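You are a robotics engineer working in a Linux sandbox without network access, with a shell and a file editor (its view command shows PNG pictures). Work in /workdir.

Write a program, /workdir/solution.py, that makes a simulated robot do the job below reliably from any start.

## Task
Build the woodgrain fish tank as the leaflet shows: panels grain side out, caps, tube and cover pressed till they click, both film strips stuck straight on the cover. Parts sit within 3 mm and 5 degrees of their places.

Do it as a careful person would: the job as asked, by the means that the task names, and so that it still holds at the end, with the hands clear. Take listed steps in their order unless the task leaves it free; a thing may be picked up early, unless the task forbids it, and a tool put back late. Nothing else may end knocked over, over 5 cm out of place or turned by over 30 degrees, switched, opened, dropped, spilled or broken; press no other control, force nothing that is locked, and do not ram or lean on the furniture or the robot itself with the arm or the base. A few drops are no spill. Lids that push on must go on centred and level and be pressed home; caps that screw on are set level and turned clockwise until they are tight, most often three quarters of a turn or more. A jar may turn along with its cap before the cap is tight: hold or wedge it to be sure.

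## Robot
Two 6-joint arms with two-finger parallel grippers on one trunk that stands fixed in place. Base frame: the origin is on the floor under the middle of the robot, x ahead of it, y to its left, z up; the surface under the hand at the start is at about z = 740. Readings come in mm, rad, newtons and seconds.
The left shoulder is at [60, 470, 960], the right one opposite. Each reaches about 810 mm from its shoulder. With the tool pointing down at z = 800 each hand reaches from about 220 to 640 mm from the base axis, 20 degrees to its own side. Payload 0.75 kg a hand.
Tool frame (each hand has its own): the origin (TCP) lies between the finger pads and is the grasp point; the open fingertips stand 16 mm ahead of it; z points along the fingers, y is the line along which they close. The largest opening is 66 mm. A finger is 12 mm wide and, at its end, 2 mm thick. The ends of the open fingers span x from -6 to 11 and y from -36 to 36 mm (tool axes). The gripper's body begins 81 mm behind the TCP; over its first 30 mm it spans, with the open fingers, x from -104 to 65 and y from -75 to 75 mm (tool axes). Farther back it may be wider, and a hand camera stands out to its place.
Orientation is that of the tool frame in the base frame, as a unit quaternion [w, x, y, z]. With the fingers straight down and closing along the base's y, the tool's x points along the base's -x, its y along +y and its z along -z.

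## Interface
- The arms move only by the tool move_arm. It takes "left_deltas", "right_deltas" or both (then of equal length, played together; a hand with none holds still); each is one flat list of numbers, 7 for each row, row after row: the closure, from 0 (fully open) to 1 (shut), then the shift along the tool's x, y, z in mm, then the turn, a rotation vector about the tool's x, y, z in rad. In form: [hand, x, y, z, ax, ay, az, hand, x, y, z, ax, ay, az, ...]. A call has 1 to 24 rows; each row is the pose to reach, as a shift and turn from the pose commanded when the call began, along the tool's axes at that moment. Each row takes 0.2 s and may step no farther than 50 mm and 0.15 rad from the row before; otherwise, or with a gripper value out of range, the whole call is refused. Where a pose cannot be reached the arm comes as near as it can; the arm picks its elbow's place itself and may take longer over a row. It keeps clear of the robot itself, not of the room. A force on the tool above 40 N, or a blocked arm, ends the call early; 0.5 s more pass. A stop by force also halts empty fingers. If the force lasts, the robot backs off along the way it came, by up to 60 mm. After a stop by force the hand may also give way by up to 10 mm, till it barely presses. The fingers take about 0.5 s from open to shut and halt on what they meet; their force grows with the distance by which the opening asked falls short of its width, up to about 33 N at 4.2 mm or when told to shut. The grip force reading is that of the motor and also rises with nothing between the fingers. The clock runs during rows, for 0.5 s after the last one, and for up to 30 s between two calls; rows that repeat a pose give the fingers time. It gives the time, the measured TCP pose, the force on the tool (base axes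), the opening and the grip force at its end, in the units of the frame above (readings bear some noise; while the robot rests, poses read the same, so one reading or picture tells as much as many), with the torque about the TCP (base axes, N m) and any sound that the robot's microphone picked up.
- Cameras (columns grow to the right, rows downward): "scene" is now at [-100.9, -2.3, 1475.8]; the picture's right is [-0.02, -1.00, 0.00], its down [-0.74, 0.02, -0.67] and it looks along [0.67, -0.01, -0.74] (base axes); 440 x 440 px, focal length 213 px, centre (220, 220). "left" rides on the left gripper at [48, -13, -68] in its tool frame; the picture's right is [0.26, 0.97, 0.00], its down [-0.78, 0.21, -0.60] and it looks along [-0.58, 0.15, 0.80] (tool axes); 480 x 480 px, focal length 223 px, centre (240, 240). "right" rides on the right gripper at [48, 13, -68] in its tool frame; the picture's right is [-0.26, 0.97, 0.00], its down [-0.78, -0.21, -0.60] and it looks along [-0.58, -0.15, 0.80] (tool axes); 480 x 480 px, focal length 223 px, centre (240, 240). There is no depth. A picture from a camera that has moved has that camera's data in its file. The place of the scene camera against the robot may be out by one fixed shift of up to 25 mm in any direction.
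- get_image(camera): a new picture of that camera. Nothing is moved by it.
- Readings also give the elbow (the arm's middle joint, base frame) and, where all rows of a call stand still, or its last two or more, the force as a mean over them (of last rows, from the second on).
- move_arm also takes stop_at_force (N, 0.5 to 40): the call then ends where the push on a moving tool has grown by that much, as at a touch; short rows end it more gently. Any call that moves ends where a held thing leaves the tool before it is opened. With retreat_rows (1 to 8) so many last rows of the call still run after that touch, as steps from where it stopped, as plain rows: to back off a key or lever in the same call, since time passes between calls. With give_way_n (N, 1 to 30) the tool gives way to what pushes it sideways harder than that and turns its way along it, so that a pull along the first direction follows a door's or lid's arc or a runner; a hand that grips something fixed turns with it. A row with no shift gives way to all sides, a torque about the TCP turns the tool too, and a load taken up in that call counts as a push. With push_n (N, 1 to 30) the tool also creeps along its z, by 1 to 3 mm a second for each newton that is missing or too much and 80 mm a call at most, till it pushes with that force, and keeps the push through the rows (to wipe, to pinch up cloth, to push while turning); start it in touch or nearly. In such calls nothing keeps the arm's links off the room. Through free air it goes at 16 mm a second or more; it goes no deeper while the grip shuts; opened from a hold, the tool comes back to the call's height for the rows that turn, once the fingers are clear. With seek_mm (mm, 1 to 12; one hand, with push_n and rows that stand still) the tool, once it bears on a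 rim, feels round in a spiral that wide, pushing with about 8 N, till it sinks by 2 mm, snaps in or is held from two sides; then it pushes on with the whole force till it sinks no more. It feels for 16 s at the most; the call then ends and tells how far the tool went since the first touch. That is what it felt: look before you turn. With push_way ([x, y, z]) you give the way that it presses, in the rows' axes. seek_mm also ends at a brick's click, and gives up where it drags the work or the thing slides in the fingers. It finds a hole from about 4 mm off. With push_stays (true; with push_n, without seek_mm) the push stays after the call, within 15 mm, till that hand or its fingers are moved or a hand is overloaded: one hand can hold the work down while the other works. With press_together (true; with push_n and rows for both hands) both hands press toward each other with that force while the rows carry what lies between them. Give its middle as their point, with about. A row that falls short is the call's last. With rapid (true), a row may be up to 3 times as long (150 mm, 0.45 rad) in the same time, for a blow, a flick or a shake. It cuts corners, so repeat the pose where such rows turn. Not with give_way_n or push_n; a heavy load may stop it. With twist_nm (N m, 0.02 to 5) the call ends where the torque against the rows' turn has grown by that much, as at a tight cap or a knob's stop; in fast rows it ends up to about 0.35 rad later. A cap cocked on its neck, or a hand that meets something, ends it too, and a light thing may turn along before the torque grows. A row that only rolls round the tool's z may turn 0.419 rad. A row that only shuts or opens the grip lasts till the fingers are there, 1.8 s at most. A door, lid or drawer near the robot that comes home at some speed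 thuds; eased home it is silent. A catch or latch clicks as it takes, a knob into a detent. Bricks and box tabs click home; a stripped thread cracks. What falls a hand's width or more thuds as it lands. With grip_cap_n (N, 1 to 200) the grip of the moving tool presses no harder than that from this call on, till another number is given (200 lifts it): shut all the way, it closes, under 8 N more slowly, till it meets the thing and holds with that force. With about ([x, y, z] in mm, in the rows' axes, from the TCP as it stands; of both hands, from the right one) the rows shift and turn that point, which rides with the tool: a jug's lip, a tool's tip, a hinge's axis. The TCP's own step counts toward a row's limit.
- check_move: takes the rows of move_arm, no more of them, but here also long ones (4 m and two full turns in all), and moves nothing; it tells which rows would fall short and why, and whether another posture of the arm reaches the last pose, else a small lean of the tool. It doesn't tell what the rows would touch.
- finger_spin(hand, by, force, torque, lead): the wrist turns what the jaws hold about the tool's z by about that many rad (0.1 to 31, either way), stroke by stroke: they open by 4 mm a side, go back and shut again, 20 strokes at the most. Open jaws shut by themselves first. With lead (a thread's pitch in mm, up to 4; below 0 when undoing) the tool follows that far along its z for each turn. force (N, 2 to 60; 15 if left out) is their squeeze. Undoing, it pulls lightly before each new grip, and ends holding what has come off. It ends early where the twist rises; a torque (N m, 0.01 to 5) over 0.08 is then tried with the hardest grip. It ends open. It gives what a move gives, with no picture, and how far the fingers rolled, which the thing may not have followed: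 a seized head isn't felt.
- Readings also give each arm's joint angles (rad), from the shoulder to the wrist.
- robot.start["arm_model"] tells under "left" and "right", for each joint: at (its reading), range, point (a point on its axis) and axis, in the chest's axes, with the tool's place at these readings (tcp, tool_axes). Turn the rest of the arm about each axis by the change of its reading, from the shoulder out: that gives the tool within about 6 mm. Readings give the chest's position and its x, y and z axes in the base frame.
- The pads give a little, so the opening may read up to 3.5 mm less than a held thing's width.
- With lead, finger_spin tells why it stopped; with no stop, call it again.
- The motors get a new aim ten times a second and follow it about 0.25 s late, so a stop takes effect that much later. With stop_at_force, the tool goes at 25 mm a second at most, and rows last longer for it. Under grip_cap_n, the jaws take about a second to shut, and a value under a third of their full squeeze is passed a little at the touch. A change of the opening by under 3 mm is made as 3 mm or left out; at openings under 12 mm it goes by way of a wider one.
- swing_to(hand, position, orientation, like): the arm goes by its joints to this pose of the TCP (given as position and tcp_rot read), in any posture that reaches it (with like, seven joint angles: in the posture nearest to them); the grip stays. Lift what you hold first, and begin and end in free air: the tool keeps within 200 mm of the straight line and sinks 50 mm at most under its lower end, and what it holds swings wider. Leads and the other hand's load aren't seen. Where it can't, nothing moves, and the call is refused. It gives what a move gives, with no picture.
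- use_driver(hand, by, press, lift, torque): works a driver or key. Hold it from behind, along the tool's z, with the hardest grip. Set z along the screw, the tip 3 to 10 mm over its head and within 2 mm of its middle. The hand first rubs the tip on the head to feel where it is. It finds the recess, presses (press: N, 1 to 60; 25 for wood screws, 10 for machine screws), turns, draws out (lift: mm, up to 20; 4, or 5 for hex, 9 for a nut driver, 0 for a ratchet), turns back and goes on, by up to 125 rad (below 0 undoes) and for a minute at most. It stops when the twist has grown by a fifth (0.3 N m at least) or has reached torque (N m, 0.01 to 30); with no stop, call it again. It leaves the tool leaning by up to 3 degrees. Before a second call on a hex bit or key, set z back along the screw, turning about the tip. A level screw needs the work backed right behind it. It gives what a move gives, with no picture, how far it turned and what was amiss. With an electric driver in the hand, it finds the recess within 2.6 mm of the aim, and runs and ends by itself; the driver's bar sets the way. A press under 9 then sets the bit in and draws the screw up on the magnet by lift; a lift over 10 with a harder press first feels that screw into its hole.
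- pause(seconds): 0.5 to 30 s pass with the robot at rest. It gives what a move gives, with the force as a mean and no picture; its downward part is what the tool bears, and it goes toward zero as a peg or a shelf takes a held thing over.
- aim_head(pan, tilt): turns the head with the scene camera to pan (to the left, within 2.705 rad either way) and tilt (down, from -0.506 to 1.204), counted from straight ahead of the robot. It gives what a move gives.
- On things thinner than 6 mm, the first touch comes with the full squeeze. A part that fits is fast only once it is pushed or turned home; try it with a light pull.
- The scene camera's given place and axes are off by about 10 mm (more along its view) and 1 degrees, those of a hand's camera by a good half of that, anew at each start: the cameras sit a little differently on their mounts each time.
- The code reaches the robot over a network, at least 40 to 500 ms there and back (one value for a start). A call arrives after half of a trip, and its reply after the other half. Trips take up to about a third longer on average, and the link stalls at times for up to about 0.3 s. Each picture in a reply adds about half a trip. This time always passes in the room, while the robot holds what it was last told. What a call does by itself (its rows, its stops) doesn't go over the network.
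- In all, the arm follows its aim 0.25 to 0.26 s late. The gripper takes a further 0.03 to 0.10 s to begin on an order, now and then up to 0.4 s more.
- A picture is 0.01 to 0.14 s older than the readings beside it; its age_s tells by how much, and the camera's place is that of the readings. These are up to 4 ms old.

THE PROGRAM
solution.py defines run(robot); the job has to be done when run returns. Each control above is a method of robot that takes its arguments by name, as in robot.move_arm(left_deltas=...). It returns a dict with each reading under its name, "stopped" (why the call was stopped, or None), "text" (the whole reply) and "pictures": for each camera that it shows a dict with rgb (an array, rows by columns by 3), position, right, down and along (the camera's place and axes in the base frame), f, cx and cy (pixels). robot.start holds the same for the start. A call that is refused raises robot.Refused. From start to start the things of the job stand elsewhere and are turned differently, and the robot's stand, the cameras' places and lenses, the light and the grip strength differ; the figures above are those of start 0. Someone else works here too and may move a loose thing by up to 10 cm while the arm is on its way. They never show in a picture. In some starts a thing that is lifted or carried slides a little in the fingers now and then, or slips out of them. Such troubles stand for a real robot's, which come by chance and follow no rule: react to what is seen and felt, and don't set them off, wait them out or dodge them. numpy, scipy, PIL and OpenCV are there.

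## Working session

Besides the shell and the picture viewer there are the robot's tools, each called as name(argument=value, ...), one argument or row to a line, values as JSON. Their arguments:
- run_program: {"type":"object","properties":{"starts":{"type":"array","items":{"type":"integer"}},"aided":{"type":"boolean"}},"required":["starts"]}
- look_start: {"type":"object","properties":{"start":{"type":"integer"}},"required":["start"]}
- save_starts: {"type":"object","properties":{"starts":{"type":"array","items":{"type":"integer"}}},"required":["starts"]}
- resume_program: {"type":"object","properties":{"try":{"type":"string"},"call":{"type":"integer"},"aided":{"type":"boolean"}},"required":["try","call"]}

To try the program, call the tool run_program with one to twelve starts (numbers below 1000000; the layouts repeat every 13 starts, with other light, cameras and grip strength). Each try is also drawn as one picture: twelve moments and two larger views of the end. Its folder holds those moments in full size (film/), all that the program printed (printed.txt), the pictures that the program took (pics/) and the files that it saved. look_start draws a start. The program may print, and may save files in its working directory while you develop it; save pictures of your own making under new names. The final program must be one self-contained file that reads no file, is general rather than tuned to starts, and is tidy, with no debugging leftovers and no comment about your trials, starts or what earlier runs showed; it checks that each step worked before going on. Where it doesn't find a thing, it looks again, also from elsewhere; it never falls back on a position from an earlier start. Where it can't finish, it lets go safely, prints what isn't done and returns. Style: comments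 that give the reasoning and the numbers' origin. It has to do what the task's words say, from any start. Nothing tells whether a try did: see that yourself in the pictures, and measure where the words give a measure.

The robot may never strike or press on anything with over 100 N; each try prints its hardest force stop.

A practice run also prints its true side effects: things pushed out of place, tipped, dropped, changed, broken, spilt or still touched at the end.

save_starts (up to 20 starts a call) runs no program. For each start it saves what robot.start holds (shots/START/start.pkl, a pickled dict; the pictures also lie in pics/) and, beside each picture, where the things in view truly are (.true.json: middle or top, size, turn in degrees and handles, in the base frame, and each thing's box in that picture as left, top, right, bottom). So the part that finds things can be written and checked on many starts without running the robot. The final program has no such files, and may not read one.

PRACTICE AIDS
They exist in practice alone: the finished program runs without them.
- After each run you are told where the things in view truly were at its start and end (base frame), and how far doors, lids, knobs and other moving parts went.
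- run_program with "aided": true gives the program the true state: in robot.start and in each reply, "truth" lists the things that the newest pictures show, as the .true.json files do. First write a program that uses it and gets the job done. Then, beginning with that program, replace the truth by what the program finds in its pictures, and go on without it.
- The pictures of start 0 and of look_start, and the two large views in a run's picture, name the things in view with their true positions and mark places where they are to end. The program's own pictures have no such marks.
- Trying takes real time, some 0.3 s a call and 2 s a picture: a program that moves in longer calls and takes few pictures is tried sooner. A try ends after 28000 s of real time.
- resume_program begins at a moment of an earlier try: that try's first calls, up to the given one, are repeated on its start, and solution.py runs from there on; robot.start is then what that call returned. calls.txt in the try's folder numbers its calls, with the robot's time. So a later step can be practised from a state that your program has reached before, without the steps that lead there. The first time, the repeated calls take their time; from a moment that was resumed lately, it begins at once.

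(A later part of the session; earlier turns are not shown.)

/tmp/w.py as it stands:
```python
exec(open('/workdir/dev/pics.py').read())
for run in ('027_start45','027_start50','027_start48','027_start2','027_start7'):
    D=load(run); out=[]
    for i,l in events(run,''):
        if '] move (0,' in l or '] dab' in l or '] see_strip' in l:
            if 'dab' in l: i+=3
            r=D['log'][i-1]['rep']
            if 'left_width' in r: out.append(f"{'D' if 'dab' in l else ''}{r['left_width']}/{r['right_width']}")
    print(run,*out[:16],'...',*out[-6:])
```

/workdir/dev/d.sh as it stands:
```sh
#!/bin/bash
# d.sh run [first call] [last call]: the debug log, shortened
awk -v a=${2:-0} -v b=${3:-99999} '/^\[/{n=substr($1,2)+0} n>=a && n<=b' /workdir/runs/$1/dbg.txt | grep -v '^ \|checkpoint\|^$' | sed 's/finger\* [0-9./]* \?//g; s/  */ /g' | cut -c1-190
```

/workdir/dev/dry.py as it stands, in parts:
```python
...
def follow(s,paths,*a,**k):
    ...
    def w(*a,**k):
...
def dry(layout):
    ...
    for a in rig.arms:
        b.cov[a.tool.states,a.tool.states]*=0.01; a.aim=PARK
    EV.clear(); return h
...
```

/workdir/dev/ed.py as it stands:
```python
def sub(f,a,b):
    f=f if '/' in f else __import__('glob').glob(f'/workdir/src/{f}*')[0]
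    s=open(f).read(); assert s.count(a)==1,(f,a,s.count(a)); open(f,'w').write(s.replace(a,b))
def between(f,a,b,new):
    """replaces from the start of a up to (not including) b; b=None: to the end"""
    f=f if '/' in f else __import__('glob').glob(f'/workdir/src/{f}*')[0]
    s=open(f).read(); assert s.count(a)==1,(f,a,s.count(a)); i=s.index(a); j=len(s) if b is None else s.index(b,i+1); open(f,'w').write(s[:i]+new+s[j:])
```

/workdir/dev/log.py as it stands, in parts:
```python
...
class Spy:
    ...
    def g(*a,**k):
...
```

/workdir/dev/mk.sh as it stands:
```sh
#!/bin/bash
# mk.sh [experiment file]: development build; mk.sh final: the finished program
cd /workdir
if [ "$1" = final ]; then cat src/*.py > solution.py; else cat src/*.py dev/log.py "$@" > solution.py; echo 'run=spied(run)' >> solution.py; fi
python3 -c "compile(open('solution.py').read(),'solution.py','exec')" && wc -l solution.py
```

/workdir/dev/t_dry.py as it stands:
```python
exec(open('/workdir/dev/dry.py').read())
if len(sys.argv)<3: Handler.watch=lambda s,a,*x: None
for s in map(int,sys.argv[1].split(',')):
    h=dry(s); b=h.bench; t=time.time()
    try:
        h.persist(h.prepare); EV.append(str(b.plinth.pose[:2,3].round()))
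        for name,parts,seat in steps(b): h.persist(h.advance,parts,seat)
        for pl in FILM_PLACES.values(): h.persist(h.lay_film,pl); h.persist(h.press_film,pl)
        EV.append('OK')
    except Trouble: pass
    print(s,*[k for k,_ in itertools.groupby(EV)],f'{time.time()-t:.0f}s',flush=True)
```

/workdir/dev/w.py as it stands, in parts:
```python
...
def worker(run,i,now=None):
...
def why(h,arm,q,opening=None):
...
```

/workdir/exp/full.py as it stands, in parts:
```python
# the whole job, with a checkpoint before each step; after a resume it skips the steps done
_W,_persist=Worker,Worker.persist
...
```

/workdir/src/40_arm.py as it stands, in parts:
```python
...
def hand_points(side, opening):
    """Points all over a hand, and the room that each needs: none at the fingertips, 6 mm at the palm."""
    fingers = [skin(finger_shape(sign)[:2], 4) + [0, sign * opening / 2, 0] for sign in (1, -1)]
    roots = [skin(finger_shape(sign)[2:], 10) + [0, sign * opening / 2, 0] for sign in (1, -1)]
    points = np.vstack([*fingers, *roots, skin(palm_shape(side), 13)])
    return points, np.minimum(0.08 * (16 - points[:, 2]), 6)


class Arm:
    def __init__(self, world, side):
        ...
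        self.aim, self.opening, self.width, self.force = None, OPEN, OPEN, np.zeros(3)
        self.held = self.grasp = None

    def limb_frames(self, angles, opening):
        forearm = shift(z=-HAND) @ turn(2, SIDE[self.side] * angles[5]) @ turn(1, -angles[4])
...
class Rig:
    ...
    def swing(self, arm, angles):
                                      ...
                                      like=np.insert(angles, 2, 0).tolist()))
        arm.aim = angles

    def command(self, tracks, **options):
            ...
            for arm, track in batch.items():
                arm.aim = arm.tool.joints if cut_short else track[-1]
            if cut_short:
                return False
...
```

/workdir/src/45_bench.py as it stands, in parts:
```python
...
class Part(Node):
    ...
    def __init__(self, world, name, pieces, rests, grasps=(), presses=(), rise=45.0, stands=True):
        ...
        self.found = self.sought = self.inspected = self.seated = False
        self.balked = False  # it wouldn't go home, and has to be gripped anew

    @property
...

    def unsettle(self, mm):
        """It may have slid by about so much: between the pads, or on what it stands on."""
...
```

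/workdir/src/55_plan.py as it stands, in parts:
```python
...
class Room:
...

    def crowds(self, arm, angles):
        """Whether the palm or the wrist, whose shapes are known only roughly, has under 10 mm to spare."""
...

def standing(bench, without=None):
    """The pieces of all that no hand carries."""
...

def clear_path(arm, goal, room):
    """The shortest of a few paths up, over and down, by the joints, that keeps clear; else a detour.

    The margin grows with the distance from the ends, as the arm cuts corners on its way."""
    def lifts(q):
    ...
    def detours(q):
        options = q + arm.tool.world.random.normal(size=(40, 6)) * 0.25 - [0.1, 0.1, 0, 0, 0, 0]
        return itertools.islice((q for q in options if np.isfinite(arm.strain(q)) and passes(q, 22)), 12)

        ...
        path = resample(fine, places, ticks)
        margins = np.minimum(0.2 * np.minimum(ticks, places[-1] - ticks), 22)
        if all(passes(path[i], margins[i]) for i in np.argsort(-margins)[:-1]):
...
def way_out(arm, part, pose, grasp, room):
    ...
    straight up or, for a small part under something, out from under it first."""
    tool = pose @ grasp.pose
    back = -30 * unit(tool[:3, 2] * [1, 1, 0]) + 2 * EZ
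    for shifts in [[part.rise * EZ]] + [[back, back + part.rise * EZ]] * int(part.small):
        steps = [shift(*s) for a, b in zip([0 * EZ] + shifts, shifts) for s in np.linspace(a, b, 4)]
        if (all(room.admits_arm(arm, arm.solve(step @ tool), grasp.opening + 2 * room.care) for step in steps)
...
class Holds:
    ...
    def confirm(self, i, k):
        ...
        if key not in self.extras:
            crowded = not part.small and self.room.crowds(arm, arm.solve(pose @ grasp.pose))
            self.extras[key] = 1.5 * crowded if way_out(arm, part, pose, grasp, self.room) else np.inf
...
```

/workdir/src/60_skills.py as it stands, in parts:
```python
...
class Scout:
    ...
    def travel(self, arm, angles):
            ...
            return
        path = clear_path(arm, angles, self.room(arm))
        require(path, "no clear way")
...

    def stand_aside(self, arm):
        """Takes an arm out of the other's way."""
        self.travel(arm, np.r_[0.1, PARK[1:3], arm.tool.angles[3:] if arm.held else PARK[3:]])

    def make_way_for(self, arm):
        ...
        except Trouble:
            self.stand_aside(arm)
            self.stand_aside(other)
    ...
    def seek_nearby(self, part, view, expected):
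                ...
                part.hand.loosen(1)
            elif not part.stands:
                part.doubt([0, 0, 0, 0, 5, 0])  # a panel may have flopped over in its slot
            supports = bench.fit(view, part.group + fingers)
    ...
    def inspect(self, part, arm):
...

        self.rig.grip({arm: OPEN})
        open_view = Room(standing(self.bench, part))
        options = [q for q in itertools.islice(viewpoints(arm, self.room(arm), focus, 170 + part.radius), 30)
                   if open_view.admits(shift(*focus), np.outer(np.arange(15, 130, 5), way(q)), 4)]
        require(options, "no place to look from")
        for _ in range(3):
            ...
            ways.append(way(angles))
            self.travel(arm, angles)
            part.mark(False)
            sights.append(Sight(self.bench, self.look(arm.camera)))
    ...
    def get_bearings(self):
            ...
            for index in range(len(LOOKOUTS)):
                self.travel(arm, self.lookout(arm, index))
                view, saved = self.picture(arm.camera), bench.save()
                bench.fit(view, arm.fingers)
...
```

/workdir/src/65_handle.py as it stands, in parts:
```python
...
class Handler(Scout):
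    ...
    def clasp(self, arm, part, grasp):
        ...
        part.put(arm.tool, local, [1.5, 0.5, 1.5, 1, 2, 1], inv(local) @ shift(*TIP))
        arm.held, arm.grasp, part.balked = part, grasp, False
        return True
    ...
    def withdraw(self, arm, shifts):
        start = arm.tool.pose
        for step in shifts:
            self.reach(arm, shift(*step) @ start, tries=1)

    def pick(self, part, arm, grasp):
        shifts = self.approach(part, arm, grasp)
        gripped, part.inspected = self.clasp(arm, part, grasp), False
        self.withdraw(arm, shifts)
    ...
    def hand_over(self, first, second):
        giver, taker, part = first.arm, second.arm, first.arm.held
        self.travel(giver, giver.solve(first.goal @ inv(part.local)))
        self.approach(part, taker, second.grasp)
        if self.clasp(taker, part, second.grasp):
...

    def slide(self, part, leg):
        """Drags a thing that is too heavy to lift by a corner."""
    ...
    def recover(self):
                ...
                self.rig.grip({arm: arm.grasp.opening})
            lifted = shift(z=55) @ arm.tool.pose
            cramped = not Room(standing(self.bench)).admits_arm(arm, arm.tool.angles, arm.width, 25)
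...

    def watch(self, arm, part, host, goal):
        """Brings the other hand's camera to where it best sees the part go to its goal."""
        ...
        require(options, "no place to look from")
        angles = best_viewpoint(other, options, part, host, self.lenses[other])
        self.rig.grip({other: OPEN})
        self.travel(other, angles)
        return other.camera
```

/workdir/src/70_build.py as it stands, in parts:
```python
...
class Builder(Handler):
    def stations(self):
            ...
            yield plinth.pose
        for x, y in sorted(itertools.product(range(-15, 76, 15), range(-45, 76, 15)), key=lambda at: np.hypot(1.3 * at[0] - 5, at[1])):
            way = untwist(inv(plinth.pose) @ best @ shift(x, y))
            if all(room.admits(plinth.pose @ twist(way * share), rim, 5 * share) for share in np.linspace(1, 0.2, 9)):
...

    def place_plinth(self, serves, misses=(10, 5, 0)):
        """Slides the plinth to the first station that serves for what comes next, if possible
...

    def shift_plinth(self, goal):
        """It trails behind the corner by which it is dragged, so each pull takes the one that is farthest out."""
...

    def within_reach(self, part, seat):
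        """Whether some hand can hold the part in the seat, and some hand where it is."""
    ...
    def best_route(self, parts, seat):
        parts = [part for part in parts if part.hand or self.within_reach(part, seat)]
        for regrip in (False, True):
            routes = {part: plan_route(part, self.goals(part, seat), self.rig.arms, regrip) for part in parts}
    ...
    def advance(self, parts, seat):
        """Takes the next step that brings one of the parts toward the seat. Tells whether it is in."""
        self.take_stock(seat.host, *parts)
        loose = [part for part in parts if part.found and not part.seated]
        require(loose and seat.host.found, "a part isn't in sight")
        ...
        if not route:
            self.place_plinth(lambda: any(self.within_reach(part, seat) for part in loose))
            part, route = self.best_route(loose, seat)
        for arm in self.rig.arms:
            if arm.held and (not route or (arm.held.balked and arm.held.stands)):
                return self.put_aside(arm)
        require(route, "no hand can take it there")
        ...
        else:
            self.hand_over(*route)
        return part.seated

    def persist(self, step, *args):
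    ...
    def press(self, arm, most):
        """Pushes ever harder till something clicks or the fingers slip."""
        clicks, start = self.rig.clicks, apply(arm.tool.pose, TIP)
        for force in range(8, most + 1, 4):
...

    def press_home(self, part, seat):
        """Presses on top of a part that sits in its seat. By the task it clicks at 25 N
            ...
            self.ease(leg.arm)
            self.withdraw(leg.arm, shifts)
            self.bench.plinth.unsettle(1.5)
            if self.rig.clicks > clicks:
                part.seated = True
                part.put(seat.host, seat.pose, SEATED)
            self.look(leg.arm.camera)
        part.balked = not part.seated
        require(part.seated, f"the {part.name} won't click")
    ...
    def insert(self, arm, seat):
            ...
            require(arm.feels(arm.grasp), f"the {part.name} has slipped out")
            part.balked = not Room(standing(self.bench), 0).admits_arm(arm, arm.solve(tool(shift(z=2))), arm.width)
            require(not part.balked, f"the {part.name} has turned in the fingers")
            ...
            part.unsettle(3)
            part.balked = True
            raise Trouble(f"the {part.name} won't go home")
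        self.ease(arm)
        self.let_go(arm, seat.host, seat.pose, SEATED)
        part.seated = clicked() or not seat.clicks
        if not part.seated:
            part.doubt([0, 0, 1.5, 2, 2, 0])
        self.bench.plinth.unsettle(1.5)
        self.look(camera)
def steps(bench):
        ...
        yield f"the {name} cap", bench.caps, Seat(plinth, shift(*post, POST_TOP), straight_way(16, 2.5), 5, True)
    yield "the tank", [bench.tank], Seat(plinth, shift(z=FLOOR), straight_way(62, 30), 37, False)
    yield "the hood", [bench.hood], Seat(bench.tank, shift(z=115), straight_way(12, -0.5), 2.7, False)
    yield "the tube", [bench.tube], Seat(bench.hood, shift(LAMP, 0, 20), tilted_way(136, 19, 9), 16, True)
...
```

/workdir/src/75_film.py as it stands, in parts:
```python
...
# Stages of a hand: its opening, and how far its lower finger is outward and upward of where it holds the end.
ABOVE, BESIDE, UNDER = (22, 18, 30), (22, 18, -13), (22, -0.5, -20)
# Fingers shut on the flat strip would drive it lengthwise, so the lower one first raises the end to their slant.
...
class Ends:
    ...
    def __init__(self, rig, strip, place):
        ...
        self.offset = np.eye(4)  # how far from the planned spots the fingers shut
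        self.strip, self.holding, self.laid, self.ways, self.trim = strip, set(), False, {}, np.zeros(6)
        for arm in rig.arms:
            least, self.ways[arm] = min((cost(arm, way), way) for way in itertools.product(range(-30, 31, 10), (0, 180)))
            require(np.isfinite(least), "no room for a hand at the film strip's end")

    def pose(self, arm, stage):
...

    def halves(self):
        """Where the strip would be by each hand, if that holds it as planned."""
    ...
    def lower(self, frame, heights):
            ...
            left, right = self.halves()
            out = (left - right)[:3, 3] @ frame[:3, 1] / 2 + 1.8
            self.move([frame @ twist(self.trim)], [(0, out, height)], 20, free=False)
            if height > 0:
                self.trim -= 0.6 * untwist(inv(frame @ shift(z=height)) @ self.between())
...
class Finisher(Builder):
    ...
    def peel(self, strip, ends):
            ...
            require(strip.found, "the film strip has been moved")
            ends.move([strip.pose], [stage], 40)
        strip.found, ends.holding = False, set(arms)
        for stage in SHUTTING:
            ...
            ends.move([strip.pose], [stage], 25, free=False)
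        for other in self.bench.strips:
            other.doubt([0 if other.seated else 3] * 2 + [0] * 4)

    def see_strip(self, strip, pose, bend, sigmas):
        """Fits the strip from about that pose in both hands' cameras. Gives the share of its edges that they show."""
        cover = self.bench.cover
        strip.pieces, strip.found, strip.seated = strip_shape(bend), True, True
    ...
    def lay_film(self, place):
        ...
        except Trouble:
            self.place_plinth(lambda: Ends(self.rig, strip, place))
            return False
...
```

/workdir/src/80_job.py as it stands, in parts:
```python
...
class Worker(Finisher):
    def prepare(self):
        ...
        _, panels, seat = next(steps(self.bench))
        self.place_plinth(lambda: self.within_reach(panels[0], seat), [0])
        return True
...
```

```bash
cd /workdir && cat > /tmp/e4.py <<'EOF'
exec(open('/workdir/dev/ed.py').read())
# A, B
sub('55','''    tool = pose @ grasp.pose
    back =''','''    tool = pose @ grasp.pose
    if not room.admits_arm(arm, arm.solve(tool), grasp.width):
        return None  # open fingers may straddle a peg that shut ones meet
    back =''')
between('55','    def crowds(self','def standing(','''    def crowds(self, arm, angles, opening):
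        """Whether the hand has less than 2.5 times the room that it needs."""
        points, margins = arm.cloud(angles, opening)
        return not self.admits(arm.pose_at(angles), points, margins + 1.5 * np.minimum(margins, 6))


''')
sub('55','self.room.crowds(arm, arm.solve(pose @ grasp.pose))','self.room.crowds(arm, arm.solve(pose @ grasp.pose), grasp.width)')
sub('65','''        self.rig.grip({arm: OPEN})
        for _ in range(2):
            hover = shift(*way()[-1]) @ part.pose @ grasp.pose
            self.travel(arm, arm.solve(hover))
''','''        part.tire_of(grasp)
        for _ in range(2):
            hover = shift(*way()[-1]) @ part.pose @ grasp.pose
            self.travel_to_look(arm, arm.solve(hover), grasp.opening)
''')
sub('60','''    def stand_aside(self, arm):
        """Takes an arm out of the other's way."""
        self.travel(arm, np.r_[0.1, PARK[1:3], arm.tool.angles[3:] if arm.held else PARK[3:]])
''','''    def travel_to_look(self, arm, angles, opening=OPEN):
        """Where there is room, the hand then opens wide, as its fingers would hide half of the picture."""
        if self.room(arm).admits_arm(arm, angles, OPEN, 3):
            opening = OPEN
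        self.rig.grip({arm: min(arm.opening, opening)})
        self.travel(arm, angles)
        self.rig.grip({arm: opening})

    def stand_aside(self, arm):
        """Takes an arm out of the other's way."""
        self.travel(arm, np.r_[0.1, PARK[1:3], arm.tool.angles[3:] if arm.held else PARK[3:]])
        if arm.adrift:
            self.rig.swing(arm, arm.aim)
''')
sub('60','''        self.rig.grip({arm: OPEN})
        open_view''','''        open_view''')
sub('60','''            self.travel(arm, angles)
            part.mark(False)''','''            self.travel_to_look(arm, angles)
            part.mark(False)''')
sub('60','''                    self.travel(arm, self.lookout(arm, index))
                    sights.append''','''                    self.travel_to_look(arm, self.lookout(arm, index))
                    sights.append''')
sub('65','''        self.rig.grip({arm: OPEN})
        self.travel(arm, self.lookout(arm, 1))
''','''        self.travel_to_look(arm, self.lookout(arm, 1))
''')
sub('65','''        angles = best_viewpoint(other, options, part, host, self.lenses[other])
        self.rig.grip({other: OPEN})
        self.travel(other, angles)
''','''        self.travel_to_look(other, best_viewpoint(other, options, part, host, self.lenses[other]))
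''')
sub('80','''        self.rig.grip({arm: OPEN})
        self.stand_aside(arm)''','''        self.stand_aside(arm)''')
# H
sub('40','''        self.held = self.grasp = None
''','''        self.held = self.grasp = None
        self.adrift = True  # the commanded pose, from which rows count, isn't known exactly
''')
sub('40','        arm.aim = angles\n','        arm.aim, arm.adrift = angles, False\n')
sub('40','''                arm.aim = arm.tool.joints if cut_short else track[-1]
''','''                arm.aim, arm.adrift = (arm.tool.joints, True) if cut_short else (track[-1], arm.adrift)
''')
# C
sub('45','''        self.balked = False  # it wouldn't go home, and has to be gripped anew
''','''        self.balked = 0  # how often it wouldn't go home since it was last gripped
''')
sub('45','''    def unsettle(self, mm):''','''    def tire_of(self, used):
        """Makes a grasp and its likes dearer, so that a second try doesn't fail as the first did."""
        self.grasps, self.presses = (
            [g._replace(penalty=g.penalty + (np.abs((g.pose - used.pose) * [60, 60, 60, 1]).max() < 10)) for g in grasps]
            for grasps in (self.grasps, self.presses))

    def unsettle(self, mm):''')
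# D, E
sub('65','part.balked = part, grasp, False','part.balked = part, grasp, 0')
sub('65','''first.arm.held
        self.travel(giver''','''first.arm.held
        self.make_way_for(giver)
        self.travel(giver''')
sub('65','''    def slide(self, part, leg):''','''    def give_up_grip(self, arm):
        """Frees a hand so that it can take its part anew. One that doesn't stand goes to the other hand."""
        route = not arm.held.stands and plan_route(arm.held, sum(meeting_spots(), []), self.rig.arms, True)
        return self.hand_over(*route) if route else self.put_aside(arm)

    def slide(self, part, leg):''')
sub('70','''(arm.held.balked and arm.held.stands)):
                return self.put_aside(arm)''','''arm.held.balked >= (1 if arm.held.stands else 2)):
                return self.give_up_grip(arm)''')
between('70','            part.balked = not Room(','            aside = ','''            if not Room(standing(self.bench), 0).admits_arm(arm, arm.solve(tool(shift(z=2))), arm.width):
                part.balked += 1
                raise Trouble(f"the {part.name} has turned in the fingers")
''')
sub('70','            part.balked = True\n','            part.balked += 1\n')
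sub('70','part.balked = not part.seated','part.balked += not part.seated')
# F
sub('70','''                if not part.stands:
                    continue  # rubbed, a panel or the tube would only swing round between the pads''','''                if seat.entered > 10:
                    continue  # rubbed, a panel, the tank or the tube would only swing round between the pads''')
sub('70','''    yield "the tank", [bench.tank], Seat(plinth, shift(z=FLOOR), straight_way(62, 30), 37, False)
''','''    way = tilted_way(200, 40, 12)
    yield "the tank", [bench.tank], Seat(plinth, shift(z=FLOOR), [shift(z=14) @ way[0], *way], 37, False)
''')
between('65','''            lifted = shift(z=55) @ arm.tool.pose''','    def watch(','''            room, lifted = Room(standing(self.bench)), shift(z=55) @ arm.tool.pose
            free = room.admits_arm(arm, arm.tool.angles, arm.width, 25) and (not arm.held or room.admits(arm.held.pose, arm.held.skin, 10))
            if not free and np.isfinite(arm.strain(arm.solve(lifted))):
                self.rig.follow({arm: arm.line(lifted)}, 50, free=False)
        for arm in self.rig.arms:
            if not arm.held:
                with contextlib.suppress(Trouble):
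                    self.stand_aside(arm)

''')
# G
sub('65','''        start = arm.tool.pose
        for step in shifts:
            self.reach(arm, shift(*step) @ start, tries=1)
''','''        start = arm.tool.pose
        for step in shifts:
            # Fingers that come off a dome which had spread them stop as if they had dropped it.
            if not self.rig.follow({arm: arm.line(shift(*step) @ start)}, 70):
                require(not arm.held, "stopped on the way")
                self.reach(arm, shift(*step) @ start, tries=1)
''')
sub('70','''            self.withdraw(leg.arm, shifts)
            self.bench.plinth.unsettle(1.5)
            if self.rig.clicks > clicks:
                part.seated = True
                part.put(seat.host, seat.pose, SEATED)
''','''            self.bench.plinth.unsettle(1.5)
            if self.rig.clicks > clicks:
                part.seated = True
                part.put(seat.host, seat.pose, SEATED)
            self.withdraw(leg.arm, shifts)
''')
sub('70','''        self.let_go(arm, seat.host, seat.pose, SEATED)
        part.seated = clicked() or not seat.clicks
''','''        part.seated = clicked() or not seat.clicks
        self.let_go(arm, seat.host, seat.pose, SEATED)
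        part.seated |= clicked()
''')
sub('70','''        self.take_stock(seat.host, *parts)
''','''        if any(part.seated and distance(part, seat) < 14 for part in parts):
            return True
        self.take_stock(seat.host, *parts)
''')
sub('70','''            self.hand_over(*route)
        return part.seated
''','''            self.hand_over(*route)
        return False
''')
# J
sub('55','def clear_path(arm, goal, room):','def clear_path(arm, goal, room, spare):')
sub('55','passes(q, 22)), 12)','passes(q, spare)), 12)')
sub('55','places[-1] - ticks), 22)','places[-1] - ticks), spare)')
sub('55','The margin grows with the distance from the ends,','The margin grows to `spare` with the distance from the ends,')
sub('60','path = clear_path(arm, angles, self.room(arm))','path = clear_path(arm, angles, self.room(arm), 22) or clear_path(arm, angles, self.room(arm), 10)')
# K
between('70','        clicks, start = self.rig.clicks, apply(arm.tool.pose, TIP)','    def press_home','''        clicks, start = self.rig.clicks, arm.tool.pose
        for force in range(8, most + 1, 4):
            self.push(arm, force, start)
            if self.rig.clicks > clicks or np.linalg.norm(apply(arm.tool.pose, TIP) - apply(start, TIP)) > 3.5:
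                break

''')
# I
sub('75','(22, 18, 30), (22, 18, -13), (22, -0.5, -20)','(22, 22, 30), (22, 22, -17), (22, -0.5, -20)')
sub('75','''    def halves(self):''','''    def settle(self, frame, stage):
        """Moves to a stage in free air, and again while the readings show a hand to be over 2 mm off."""
        for _ in range(3):
            self.move([frame], [stage], 40)
            if all(np.linalg.norm(apply(arm.tool.pose, TIP) - apply(frame @ self.pose(arm, stage), TIP)) < 2 for arm in self.rig.arms):
                break

    def halves(self):''')
sub('75','            ends.move([strip.pose], [stage], 40)\n','            ends.settle(strip.pose, stage)\n')
sub('75',''' / 2 + 1.8
''',''' / 2 + 1.8
            require(out < 4.5, "the film strip has slipped out")  # held at both ends, it stops the hands sooner
''')
sub('75','''        for other in self.bench.strips:
            other.doubt([0 if other.seated else 3] * 2 + [0] * 4)
''','''        for other in self.bench.strips:
            other.doubt([0 if other.seated else 3] * 2 + [0] * 4)
        # A tug tells whether both hands have it, while it can still be put back.
        ends.lower(strip.pose, [PEELING[-1][2]] * 7)
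        ends.trim[:] = 0
''')
EOF
python3 /tmp/e4.py; dev/d.sh 032_start65 462 490 | grep -v look | cut -c1-150 | head; grep -h -A1 "move (0, -1, 30)" runs/032_start59/dbg.txt | cut -c1-60
```

```text
[468] clasp True width 55.0 off [0. 0. 1.3 0. 0.1 0. ] 2s
[469] >> stopped in row 6 (right hand): the held thing left the tool; the commanded pose is now the measured one | 
[469] TROUBLE stopped on the way
[471] search
[483] find cover True [ -45. -341. -0. 1. -0. 175.] 2s
[483] plan_route cover right 0.4 at [ 0. -5. 18.] dir [ 0. 0.6 -0.8] to [479. 7. 884.] 
[483] pick cover right
[488] clasp True width 55.0 off [0.2 0. 1.6 0. 0.2 0. ] 
[490] plan_route cover right 0.2 at [-0. -6. 18.] dir [ 0. 0.6 -0.8] to [479. 7. 884.] 
[490] insert right
[462] move (0, -1, 30) [-0.6 -1.  29.4 -0.2 -0.   0.3] [ 0. 
[463] move (0, np.float64(0.49034996053751634), 14) [-2.8  0
--
[529] move (0, -1, 30) [-1.  -0.3 29.8  0.7 -0.1 -0. ] [ 0. 
[530] move (0, np.float64(0.7851133815790838), 14) [-0.2  0.
```

```bash
cd /workdir && cat > /tmp/e5.py <<'EOF'
exec(open('/workdir/dev/ed.py').read())
sub('75','''        ends.lower(strip.pose, [PEELING[-1][2]] * 7)
        ends.trim[:] = 0
''','''        ends.move([strip.pose], [(0, -1, 55)], 25, free=False)
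        ends.lower(strip.pose, [55] * 4)
        ends.move([strip.pose], PEELING[-1:], 25, free=False)
        ends.trim[:] = 0
''')
sub('/workdir/dev/dry.py','a.aim=PARK','a.aim=PARK; a.adrift=False')
EOF
python3 /tmp/e5.py; dev/mk.sh exp/full.py; (timeout 560 python3 dev/t_dry.py 0,1,2,3,4,6,7,8,9,10,11,12 2>&1 | grep -v Warn &  timeout 560 python3 dev/t_dry.py 5 2>&1; wait)
```

```text
2543 solution.py
5 !no hand can take hold of the plinth 2s
0 !no hand can take hold of the plinth 2s
1 !no hand can take hold of the plinth 2s
2 !no hand can take hold of the plinth 2s
3 !no hand can take hold of the plinth 4s
4 !no hand can take hold of the plinth 2s
6 !no hand can take hold of the plinth 3s
7 !no hand can take hold of the plinth 2s
8 !no hand can take hold of the plinth 2s
9 !no hand can take hold of the plinth 2s
10 !no hand can take hold of the plinth 2s
11 !no hand can take hold of the plinth 2s
12 !no hand can take hold of the plinth 3s
```

```bash
cd /workdir && cat > /tmp/e6.py <<'EOF'
exec(open('/workdir/dev/ed.py').read())
sub('55','''    if not room.admits_arm(arm, arm.solve(tool), grasp.width):
        return None  # open fingers may straddle a peg that shut ones meet
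''','''    if not (part.stands or room.admits_arm(arm, arm.solve(tool), grasp.width)):
        return None  # open fingers may straddle a peg that they meet once they are shut on a panel
''')
sub('55','''            crowded = not part.small and self.room.crowds(arm, arm.solve(pose @ grasp.pose), grasp.width)
''','''            opening = grasp.opening if part.stands else grasp.width
            crowded = not part.small and self.room.crowds(arm, arm.solve(pose @ grasp.pose), opening)
''')
sub('40','''    fingers = [skin(finger_shape(sign)[:2], 4) + [0, sign * opening / 2, 0] for sign in (1, -1)]
''','''    # Behind its pad a finger looks set back, but it bumps into things as if it were flat.
    fingers = [skin(finger_shape(sign)[:2], 4) * [1, depth, 1] + [0, sign * opening / 2, 0] for sign in (1, -1) for depth in (0, 1)]
''')
sub('40','''    points = np.vstack([*fingers, *roots, skin(palm_shape(side), 13)])
''','''    points = np.vstack([*fingers, *roots, skin(palm_shape(side), 13)])
    points = points[np.unique(points // 2, axis=0, return_index=True)[1]]
''')
EOF
python3 /tmp/e6.py; dev/mk.sh exp/full.py; (timeout 560 python3 dev/t_dry.py 0,1,2,3,4,6,7,8,9,10,11,12 2>&1 | grep -v Warn &  timeout 560 python3 dev/t_dry.py 5 2>&1; wait)
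```

```text
2546 solution.py
5 slide [464.  11.] panL >ho panL capL Pl8 capR Pr8 capR >set capL >set capL Pl0 slide capR Pr0 tanL hooR tubR !limit Pl30 covR Pl23 film !the film strip has slipped out film !the film strip has slipped out !a part isn't in sight 102s
0 slide [461.  14.] panL !limit panL >ho panL capL Pl8 capR Pr8 capR Pl0 capR Pr0 tanL hooR tubR Pl38 covR Pl30 film !the film strip has slipped out film !the film strip has slipped out !a part isn't in sight 11s
1 slide [524.  12.] panL !limit panL >ho panL capL Pl16 capR Pr24 capR Pl0 capR Pr0 tanL hooR tubR Pl60 covR Pl37 film !the film strip has slipped out film !the film strip has slipped out !a part isn't in sight 9s
2 slide [462.  28.] panL >ho panL capL Pl8 capR Pr16 capL Pl0 capR Pr0 tanL hooR tubR Pl37 covR Pl30 film !the film strip has slipped out film !the film strip has slipped out !a part isn't in sight 10s
3 slide [511.  -1.] panL >ho panL >ho panL capL Pl16 capR Pr16 capR Pl0 capR Pr0 tanL hooR tubR Pr60 covR Pr37 film !the film strip has slipped out film !the film strip has slipped out !a part isn't in sight 15s
4 slide [461.  58.] panL capL Pl8 capR Pr16 capR Plnan capR Pr0 tanL hooR tubR Pl30 covR Pl22 film !the film strip has slipped out film !the film strip has slipped out !a part isn't in sight 5s
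6 slide [511.  -1.] panL >ho panL >ho panL capL Pl16 capR Pr16 capR Pl0 capR Pr0 tanL hooR >set hooR tubR Pr60 covR Pr38 film !the film strip has slipped out film !the film strip has slipped out !a part isn't in sight 16s
7 slide [461.  29.] panL >ho panL capL Pl8 capR Pr16 capR Pl0 capR Pr0 tanL hooR tubR Pl38 covR Pl30 film !the film strip has slipped out film !the film strip has slipped out !a part isn't in sight 11s
8 slide [511.  14.] panL >ho panL capL Pl16 capR Pr24 capR Pl0 capR Pr0 tanL hooR tubR Pl53 covR Pl38 film !the film strip has slipped out film !the film strip has slipped out !a part isn't in sight 10s
9 slide [461.  11.] panL >ho panL capL Pl8 capR Pr8 capR Pl0 slide capR Pr0 tanL hooR tubR Pl30 covR Pl23 film !the film strip has slipped out film !the film strip has slipped out !a part isn't in sight 13s
10 slide [462.  12.] panL >ho panL capL Pl8 capR Pr8 capR Pl0 capR Pr0 tanL hooR tubR Pl38 covR Pl30 film !the film strip has slipped out film !the film strip has slipped out !a part isn't in sight 11s
11 slide [462.  28.] panL >ho panL capL Pl8 capR Pr16 capR Pl0 capR Pr0 tanL hooR >set hooR tubR Pl37 covR Pl30 film !the film strip has slipped out film !the film strip has slipped out !a part isn't in sight 12s
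12 slide [511.  -0.] panL >ho panL >ho panL capL Pl16 capR Pr16 capR Pl0 capR Pr0 tanL hooR tubR Pr60 covR Pr38 film !the film strip has slipped out film !the film strip has slipped out !a part isn't in sight 15s
```

```bash
cd /workdir && cat >> dev/dry.py <<'EOF'
Ends.lower=lambda s,f,hs: s.move([f],[(0,0,hs[-1])],20)
EOF
cat > /tmp/t.py <<'EOF'
exec(open('/workdir/dev/w.py').read())
h=worker('032_start64',53); b=h.bench
p=b.panels[2]; seat=list(steps(b))[0][2]
base=b.plinth.local.copy()
for dy in (-60,-45,-30,-15,0):
  b.plinth.local=shift(0,dy)@base
  room=Room(standing(b,p))
  for a in h.rig.arms:
    H=Holds(p,[(a,g) for g in p.grasps],h.goals(p,seat),room)
    print(dy+15,a.side[0],*[f'| {l.cost:.1f} y{apply(l.grasp.pose,TIP)[1]:.0f} t{np.degrees(np.arcsin(l.grasp.pose[1,2])):.0f} s{a.strain(a.solve(shift(z=62)@l.goal@l.grasp.pose)):.1f} {why(h,a,a.solve(l.goal@l.grasp.pose),4)[0][:2]}' for l in itertools.islice(legs(H,H),3)])
EOF
python3 /tmp/t.py;  timeout 560 python3 dev/t_dry.py 1,3,4,8,9,12 2>&1 | grep -v Warn | sed 's/ slide.*tanL//'
```

```text
-45 l
-45 r | 2.8 y45 t-38 s0.6 (9.2, 'plinth') | 2.9 y30 t-45 s0.5 (10.3, 'plinth') | 3.2 y60 t-30 s0.7 (8.1, 'plinth')
-30 l
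-30 r | 3.8 y45 t-38 s0.9 (9.2, 'plinth') | 3.9 y30 t-45 s0.8 (10.3, 'plinth') | 4.3 y60 t-30 s1.3 (8.1, 'plinth')
-15 l
-15 r | 5.7 y45 t-38 s1.7 (9.2, 'plinth') | 7.1 y45 t-45 s0.8 (0.7, 'plinth') | 7.2 y60 t-38 s0.9 (1.5, 'plinth')
0 l
0 r | 9.2 y60 t-38 s1.8 (1.5, 'plinth') | 9.2 y60 t-38 s1.8 (1.9, 'plinth')
15 l
15 r
1 hooR tubR Pl60 covR Pl37 film OK 10s
3 hooR tubR Pr60 covR Pr37 film OK 15s
4 hooR tubR Pl30 covR Pl22 film OK 5s
8 hooR tubR Pl53 covR Pl38 film OK 10s
9 hooR tubR Pl30 covR Pl23 film OK 14s
12 hooR tubR Pr60 covR Pr38 film OK 15s
```

```bash
cd /workdir && cat > /tmp/e7.py <<'EOF'
exec(open('/workdir/dev/ed.py').read())
between('70','    def place_plinth(self','    def shift_plinth(','''    def place_plinth(self, effort, terms=((10, np.inf), (5, np.inf))):
        """Slides the plinth to the first station that serves for what comes next. If possible that is
        on the given terms: the slide may end so many mm off, and the effort stays under so much."""
        plinth = self.bench.plinth

        def effort_at(station):
            local, plinth.local = plinth.local, inv(plinth.parent.pose) @ station
            try:
                return effort()
            except Trouble:
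                return np.inf
            finally:
                plinth.local = local

        for miss, most in (*terms, (0, np.inf)):
            for station in self.stations():
                if all(effort_at(station @ shift(*aside)) < most for aside in set(itertools.product(span(miss), span(miss)))):
                    return self.shift_plinth(station)
        raise Trouble("no hand can take it there")

''')
between('70','    def within_reach(self','        for regrip in','''    def effort(self, part, seat):
        """The cost of the best hold on the part, in the seat or where it is, whichever is worse."""
        hands = [(arm, grasp) for arm in self.rig.arms for grasp in part.grasps]
        room = Room(standing(self.bench, part))
        places = [self.goals(part, seat)] + ([] if part.hand else [[part.pose]])
        return max(next((leg.cost / 2 for leg in legs(holds, holds)), np.inf)
                   for holds in (Holds(part, hands, poses, room) for poses in places))

    def best_route(self, parts, seat):
        parts = [part for part in parts if part.hand or np.isfinite(self.effort(part, seat))]
''')
sub('70','lambda: any(self.within_reach(part, seat) for part in loose)','lambda: min(self.effort(part, seat) for part in loose)')
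sub('80','lambda: self.within_reach(panels[0], seat), [0])','lambda: self.effort(panels[0], seat), [(0, 3)])')
sub('75','''        for arm in rig.arms:
            least, self.ways[arm] = min((cost(arm, way), way) for way in itertools.product(range(-30, 31, 10), (0, 180)))
            require(np.isfinite(least), "no room for a hand at the film strip's end")
''','''        best = {arm: min((cost(arm, way), way) for way in itertools.product(range(-30, 31, 10), (0, 180))) for arm in rig.arms}
        self.effort, self.ways = max(best.values())[0], {arm: way for arm, (_, way) in best.items()}
        require(np.isfinite(self.effort), "no room for a hand at the film strip's end")
''')
sub('75','self.laid, self.ways, self.trim = strip, set(), False, {}, np.zeros(6)','self.laid, self.trim = strip, set(), False, np.zeros(6)')
sub('75','lambda: Ends(self.rig, strip, place))','lambda: Ends(self.rig, strip, place).effort)')
EOF
python3 /tmp/e7.py; dev/mk.sh exp/full.py; timeout 560 python3 dev/t_dry.py 0,1,2,3,4,6,7,8,9,10,11,12 2>&1 | grep -v Warn | sed 's/ capL.*tanL//'; tar czf bak/09.tgz src dev exp
```

```text
2547 solution.py
0 slide [461.  14.] panL !limit panL >ho panL hooR tubR Pl38 covR Pl30 film OK 12s
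1 slide [507.  29.] panL >ho panL hooR tubR Pl53 covR Pl37 film OK 10s
2 slide [462.  28.] panL >ho panL hooR tubR Pl37 covR Pl30 film OK 11s
3 slide [496.  -1.] panL >ho panL hooR tubR Pr52 covR Pr38 film !no room for a hand at the film strip's end slide film OK 14s
4 slide [461.  58.] panL hooR tubR Pl30 covR Pl22 film OK 5s
6 slide [496.  -1.] panL >ho panL hooR >set hooR tubR Pr52 covR Pr38 film !no room for a hand at the film strip's end slide film OK 15s
7 slide [461.  29.] panL >ho panL hooR tubR Pl38 covR Pl30 film OK 11s
8 slide [511.  46.] panL >ho panL hooR tubR !limit Pl45 covR Pl30 film OK 11s
9 slide [461.  11.] panL >ho panL hooR tubR Pl30 covR Pl23 film OK 14s
10 slide [462.  12.] panL >ho panL hooR tubR Pl38 covR Pl30 film OK 11s
11 slide [462.  28.] panL >ho panL hooR >set hooR tubR Pl37 covR Pl30 film OK 13s
12 slide [496.   0.] panL >ho panL hooR tubR Pl52 covR Pl38 film !no room for a hand at the film strip's end slide film OK 12s
```

```bash
cd /workdir && cat > /tmp/e8.py <<'EOF'
exec(open('/workdir/dev/ed.py').read())
sub('70','''        for x, y in sorted(itertools.product(range(-15, 76, 15), range(-45, 76, 15)), key=lambda at: np.hypot(1.3 * at[0] - 5, at[1])):
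''','''        # From any nearer to the film, it would have to be slid away again at the end.
        grid = itertools.product(range(-15, 76, 15), range(-45, 76, 15))
        for x, y in sorted(grid, key=lambda at: np.hypot(max(1.3 * at[0] - 5, -3.5 * at[0]), at[1])):
''')
EOF
python3 /tmp/e8.py; dev/mk.sh exp/full.py; timeout 560 python3 dev/t_dry.py 1,3,6,8,12 2>&1 | grep -v Warn ; tar czf bak/09.tgz src dev exp
```

```text
2549 solution.py
1 slide [507.  29.] panL >ho panL capL Pl16 capR Pr24 capR Pl0 capR Pr0 tanL hooR tubR Pl53 covR Pl37 film OK 11s
3 slide [512. -17.] panL >ho panL >ho panL capL Pl24 capR Pr16 capR Pl0 capR Pr0 tanL hooR tubR Pr52 covR Pr38 film OK 19s
6 slide [512. -17.] panL >ho panL >ho panL capL Pl24 capR Pr16 capR Pl0 capR Pr0 tanL hooR >set hooR tubR Pr52 covR Pr38 film OK 19s
8 slide [511.  46.] panL >ho panL capL Pl16 capR Pr24 capR Pl0 capR Pr8 tanL hooR tubR !limit Pl45 covR Pl30 film OK 11s
12 slide [511. -17.] panL >ho panL >ho panL capL Pl24 capR Pr16 capR Pl0 capR Pr0 tanL hooR tubR Pr53 covR Pr38 film OK 16s
```

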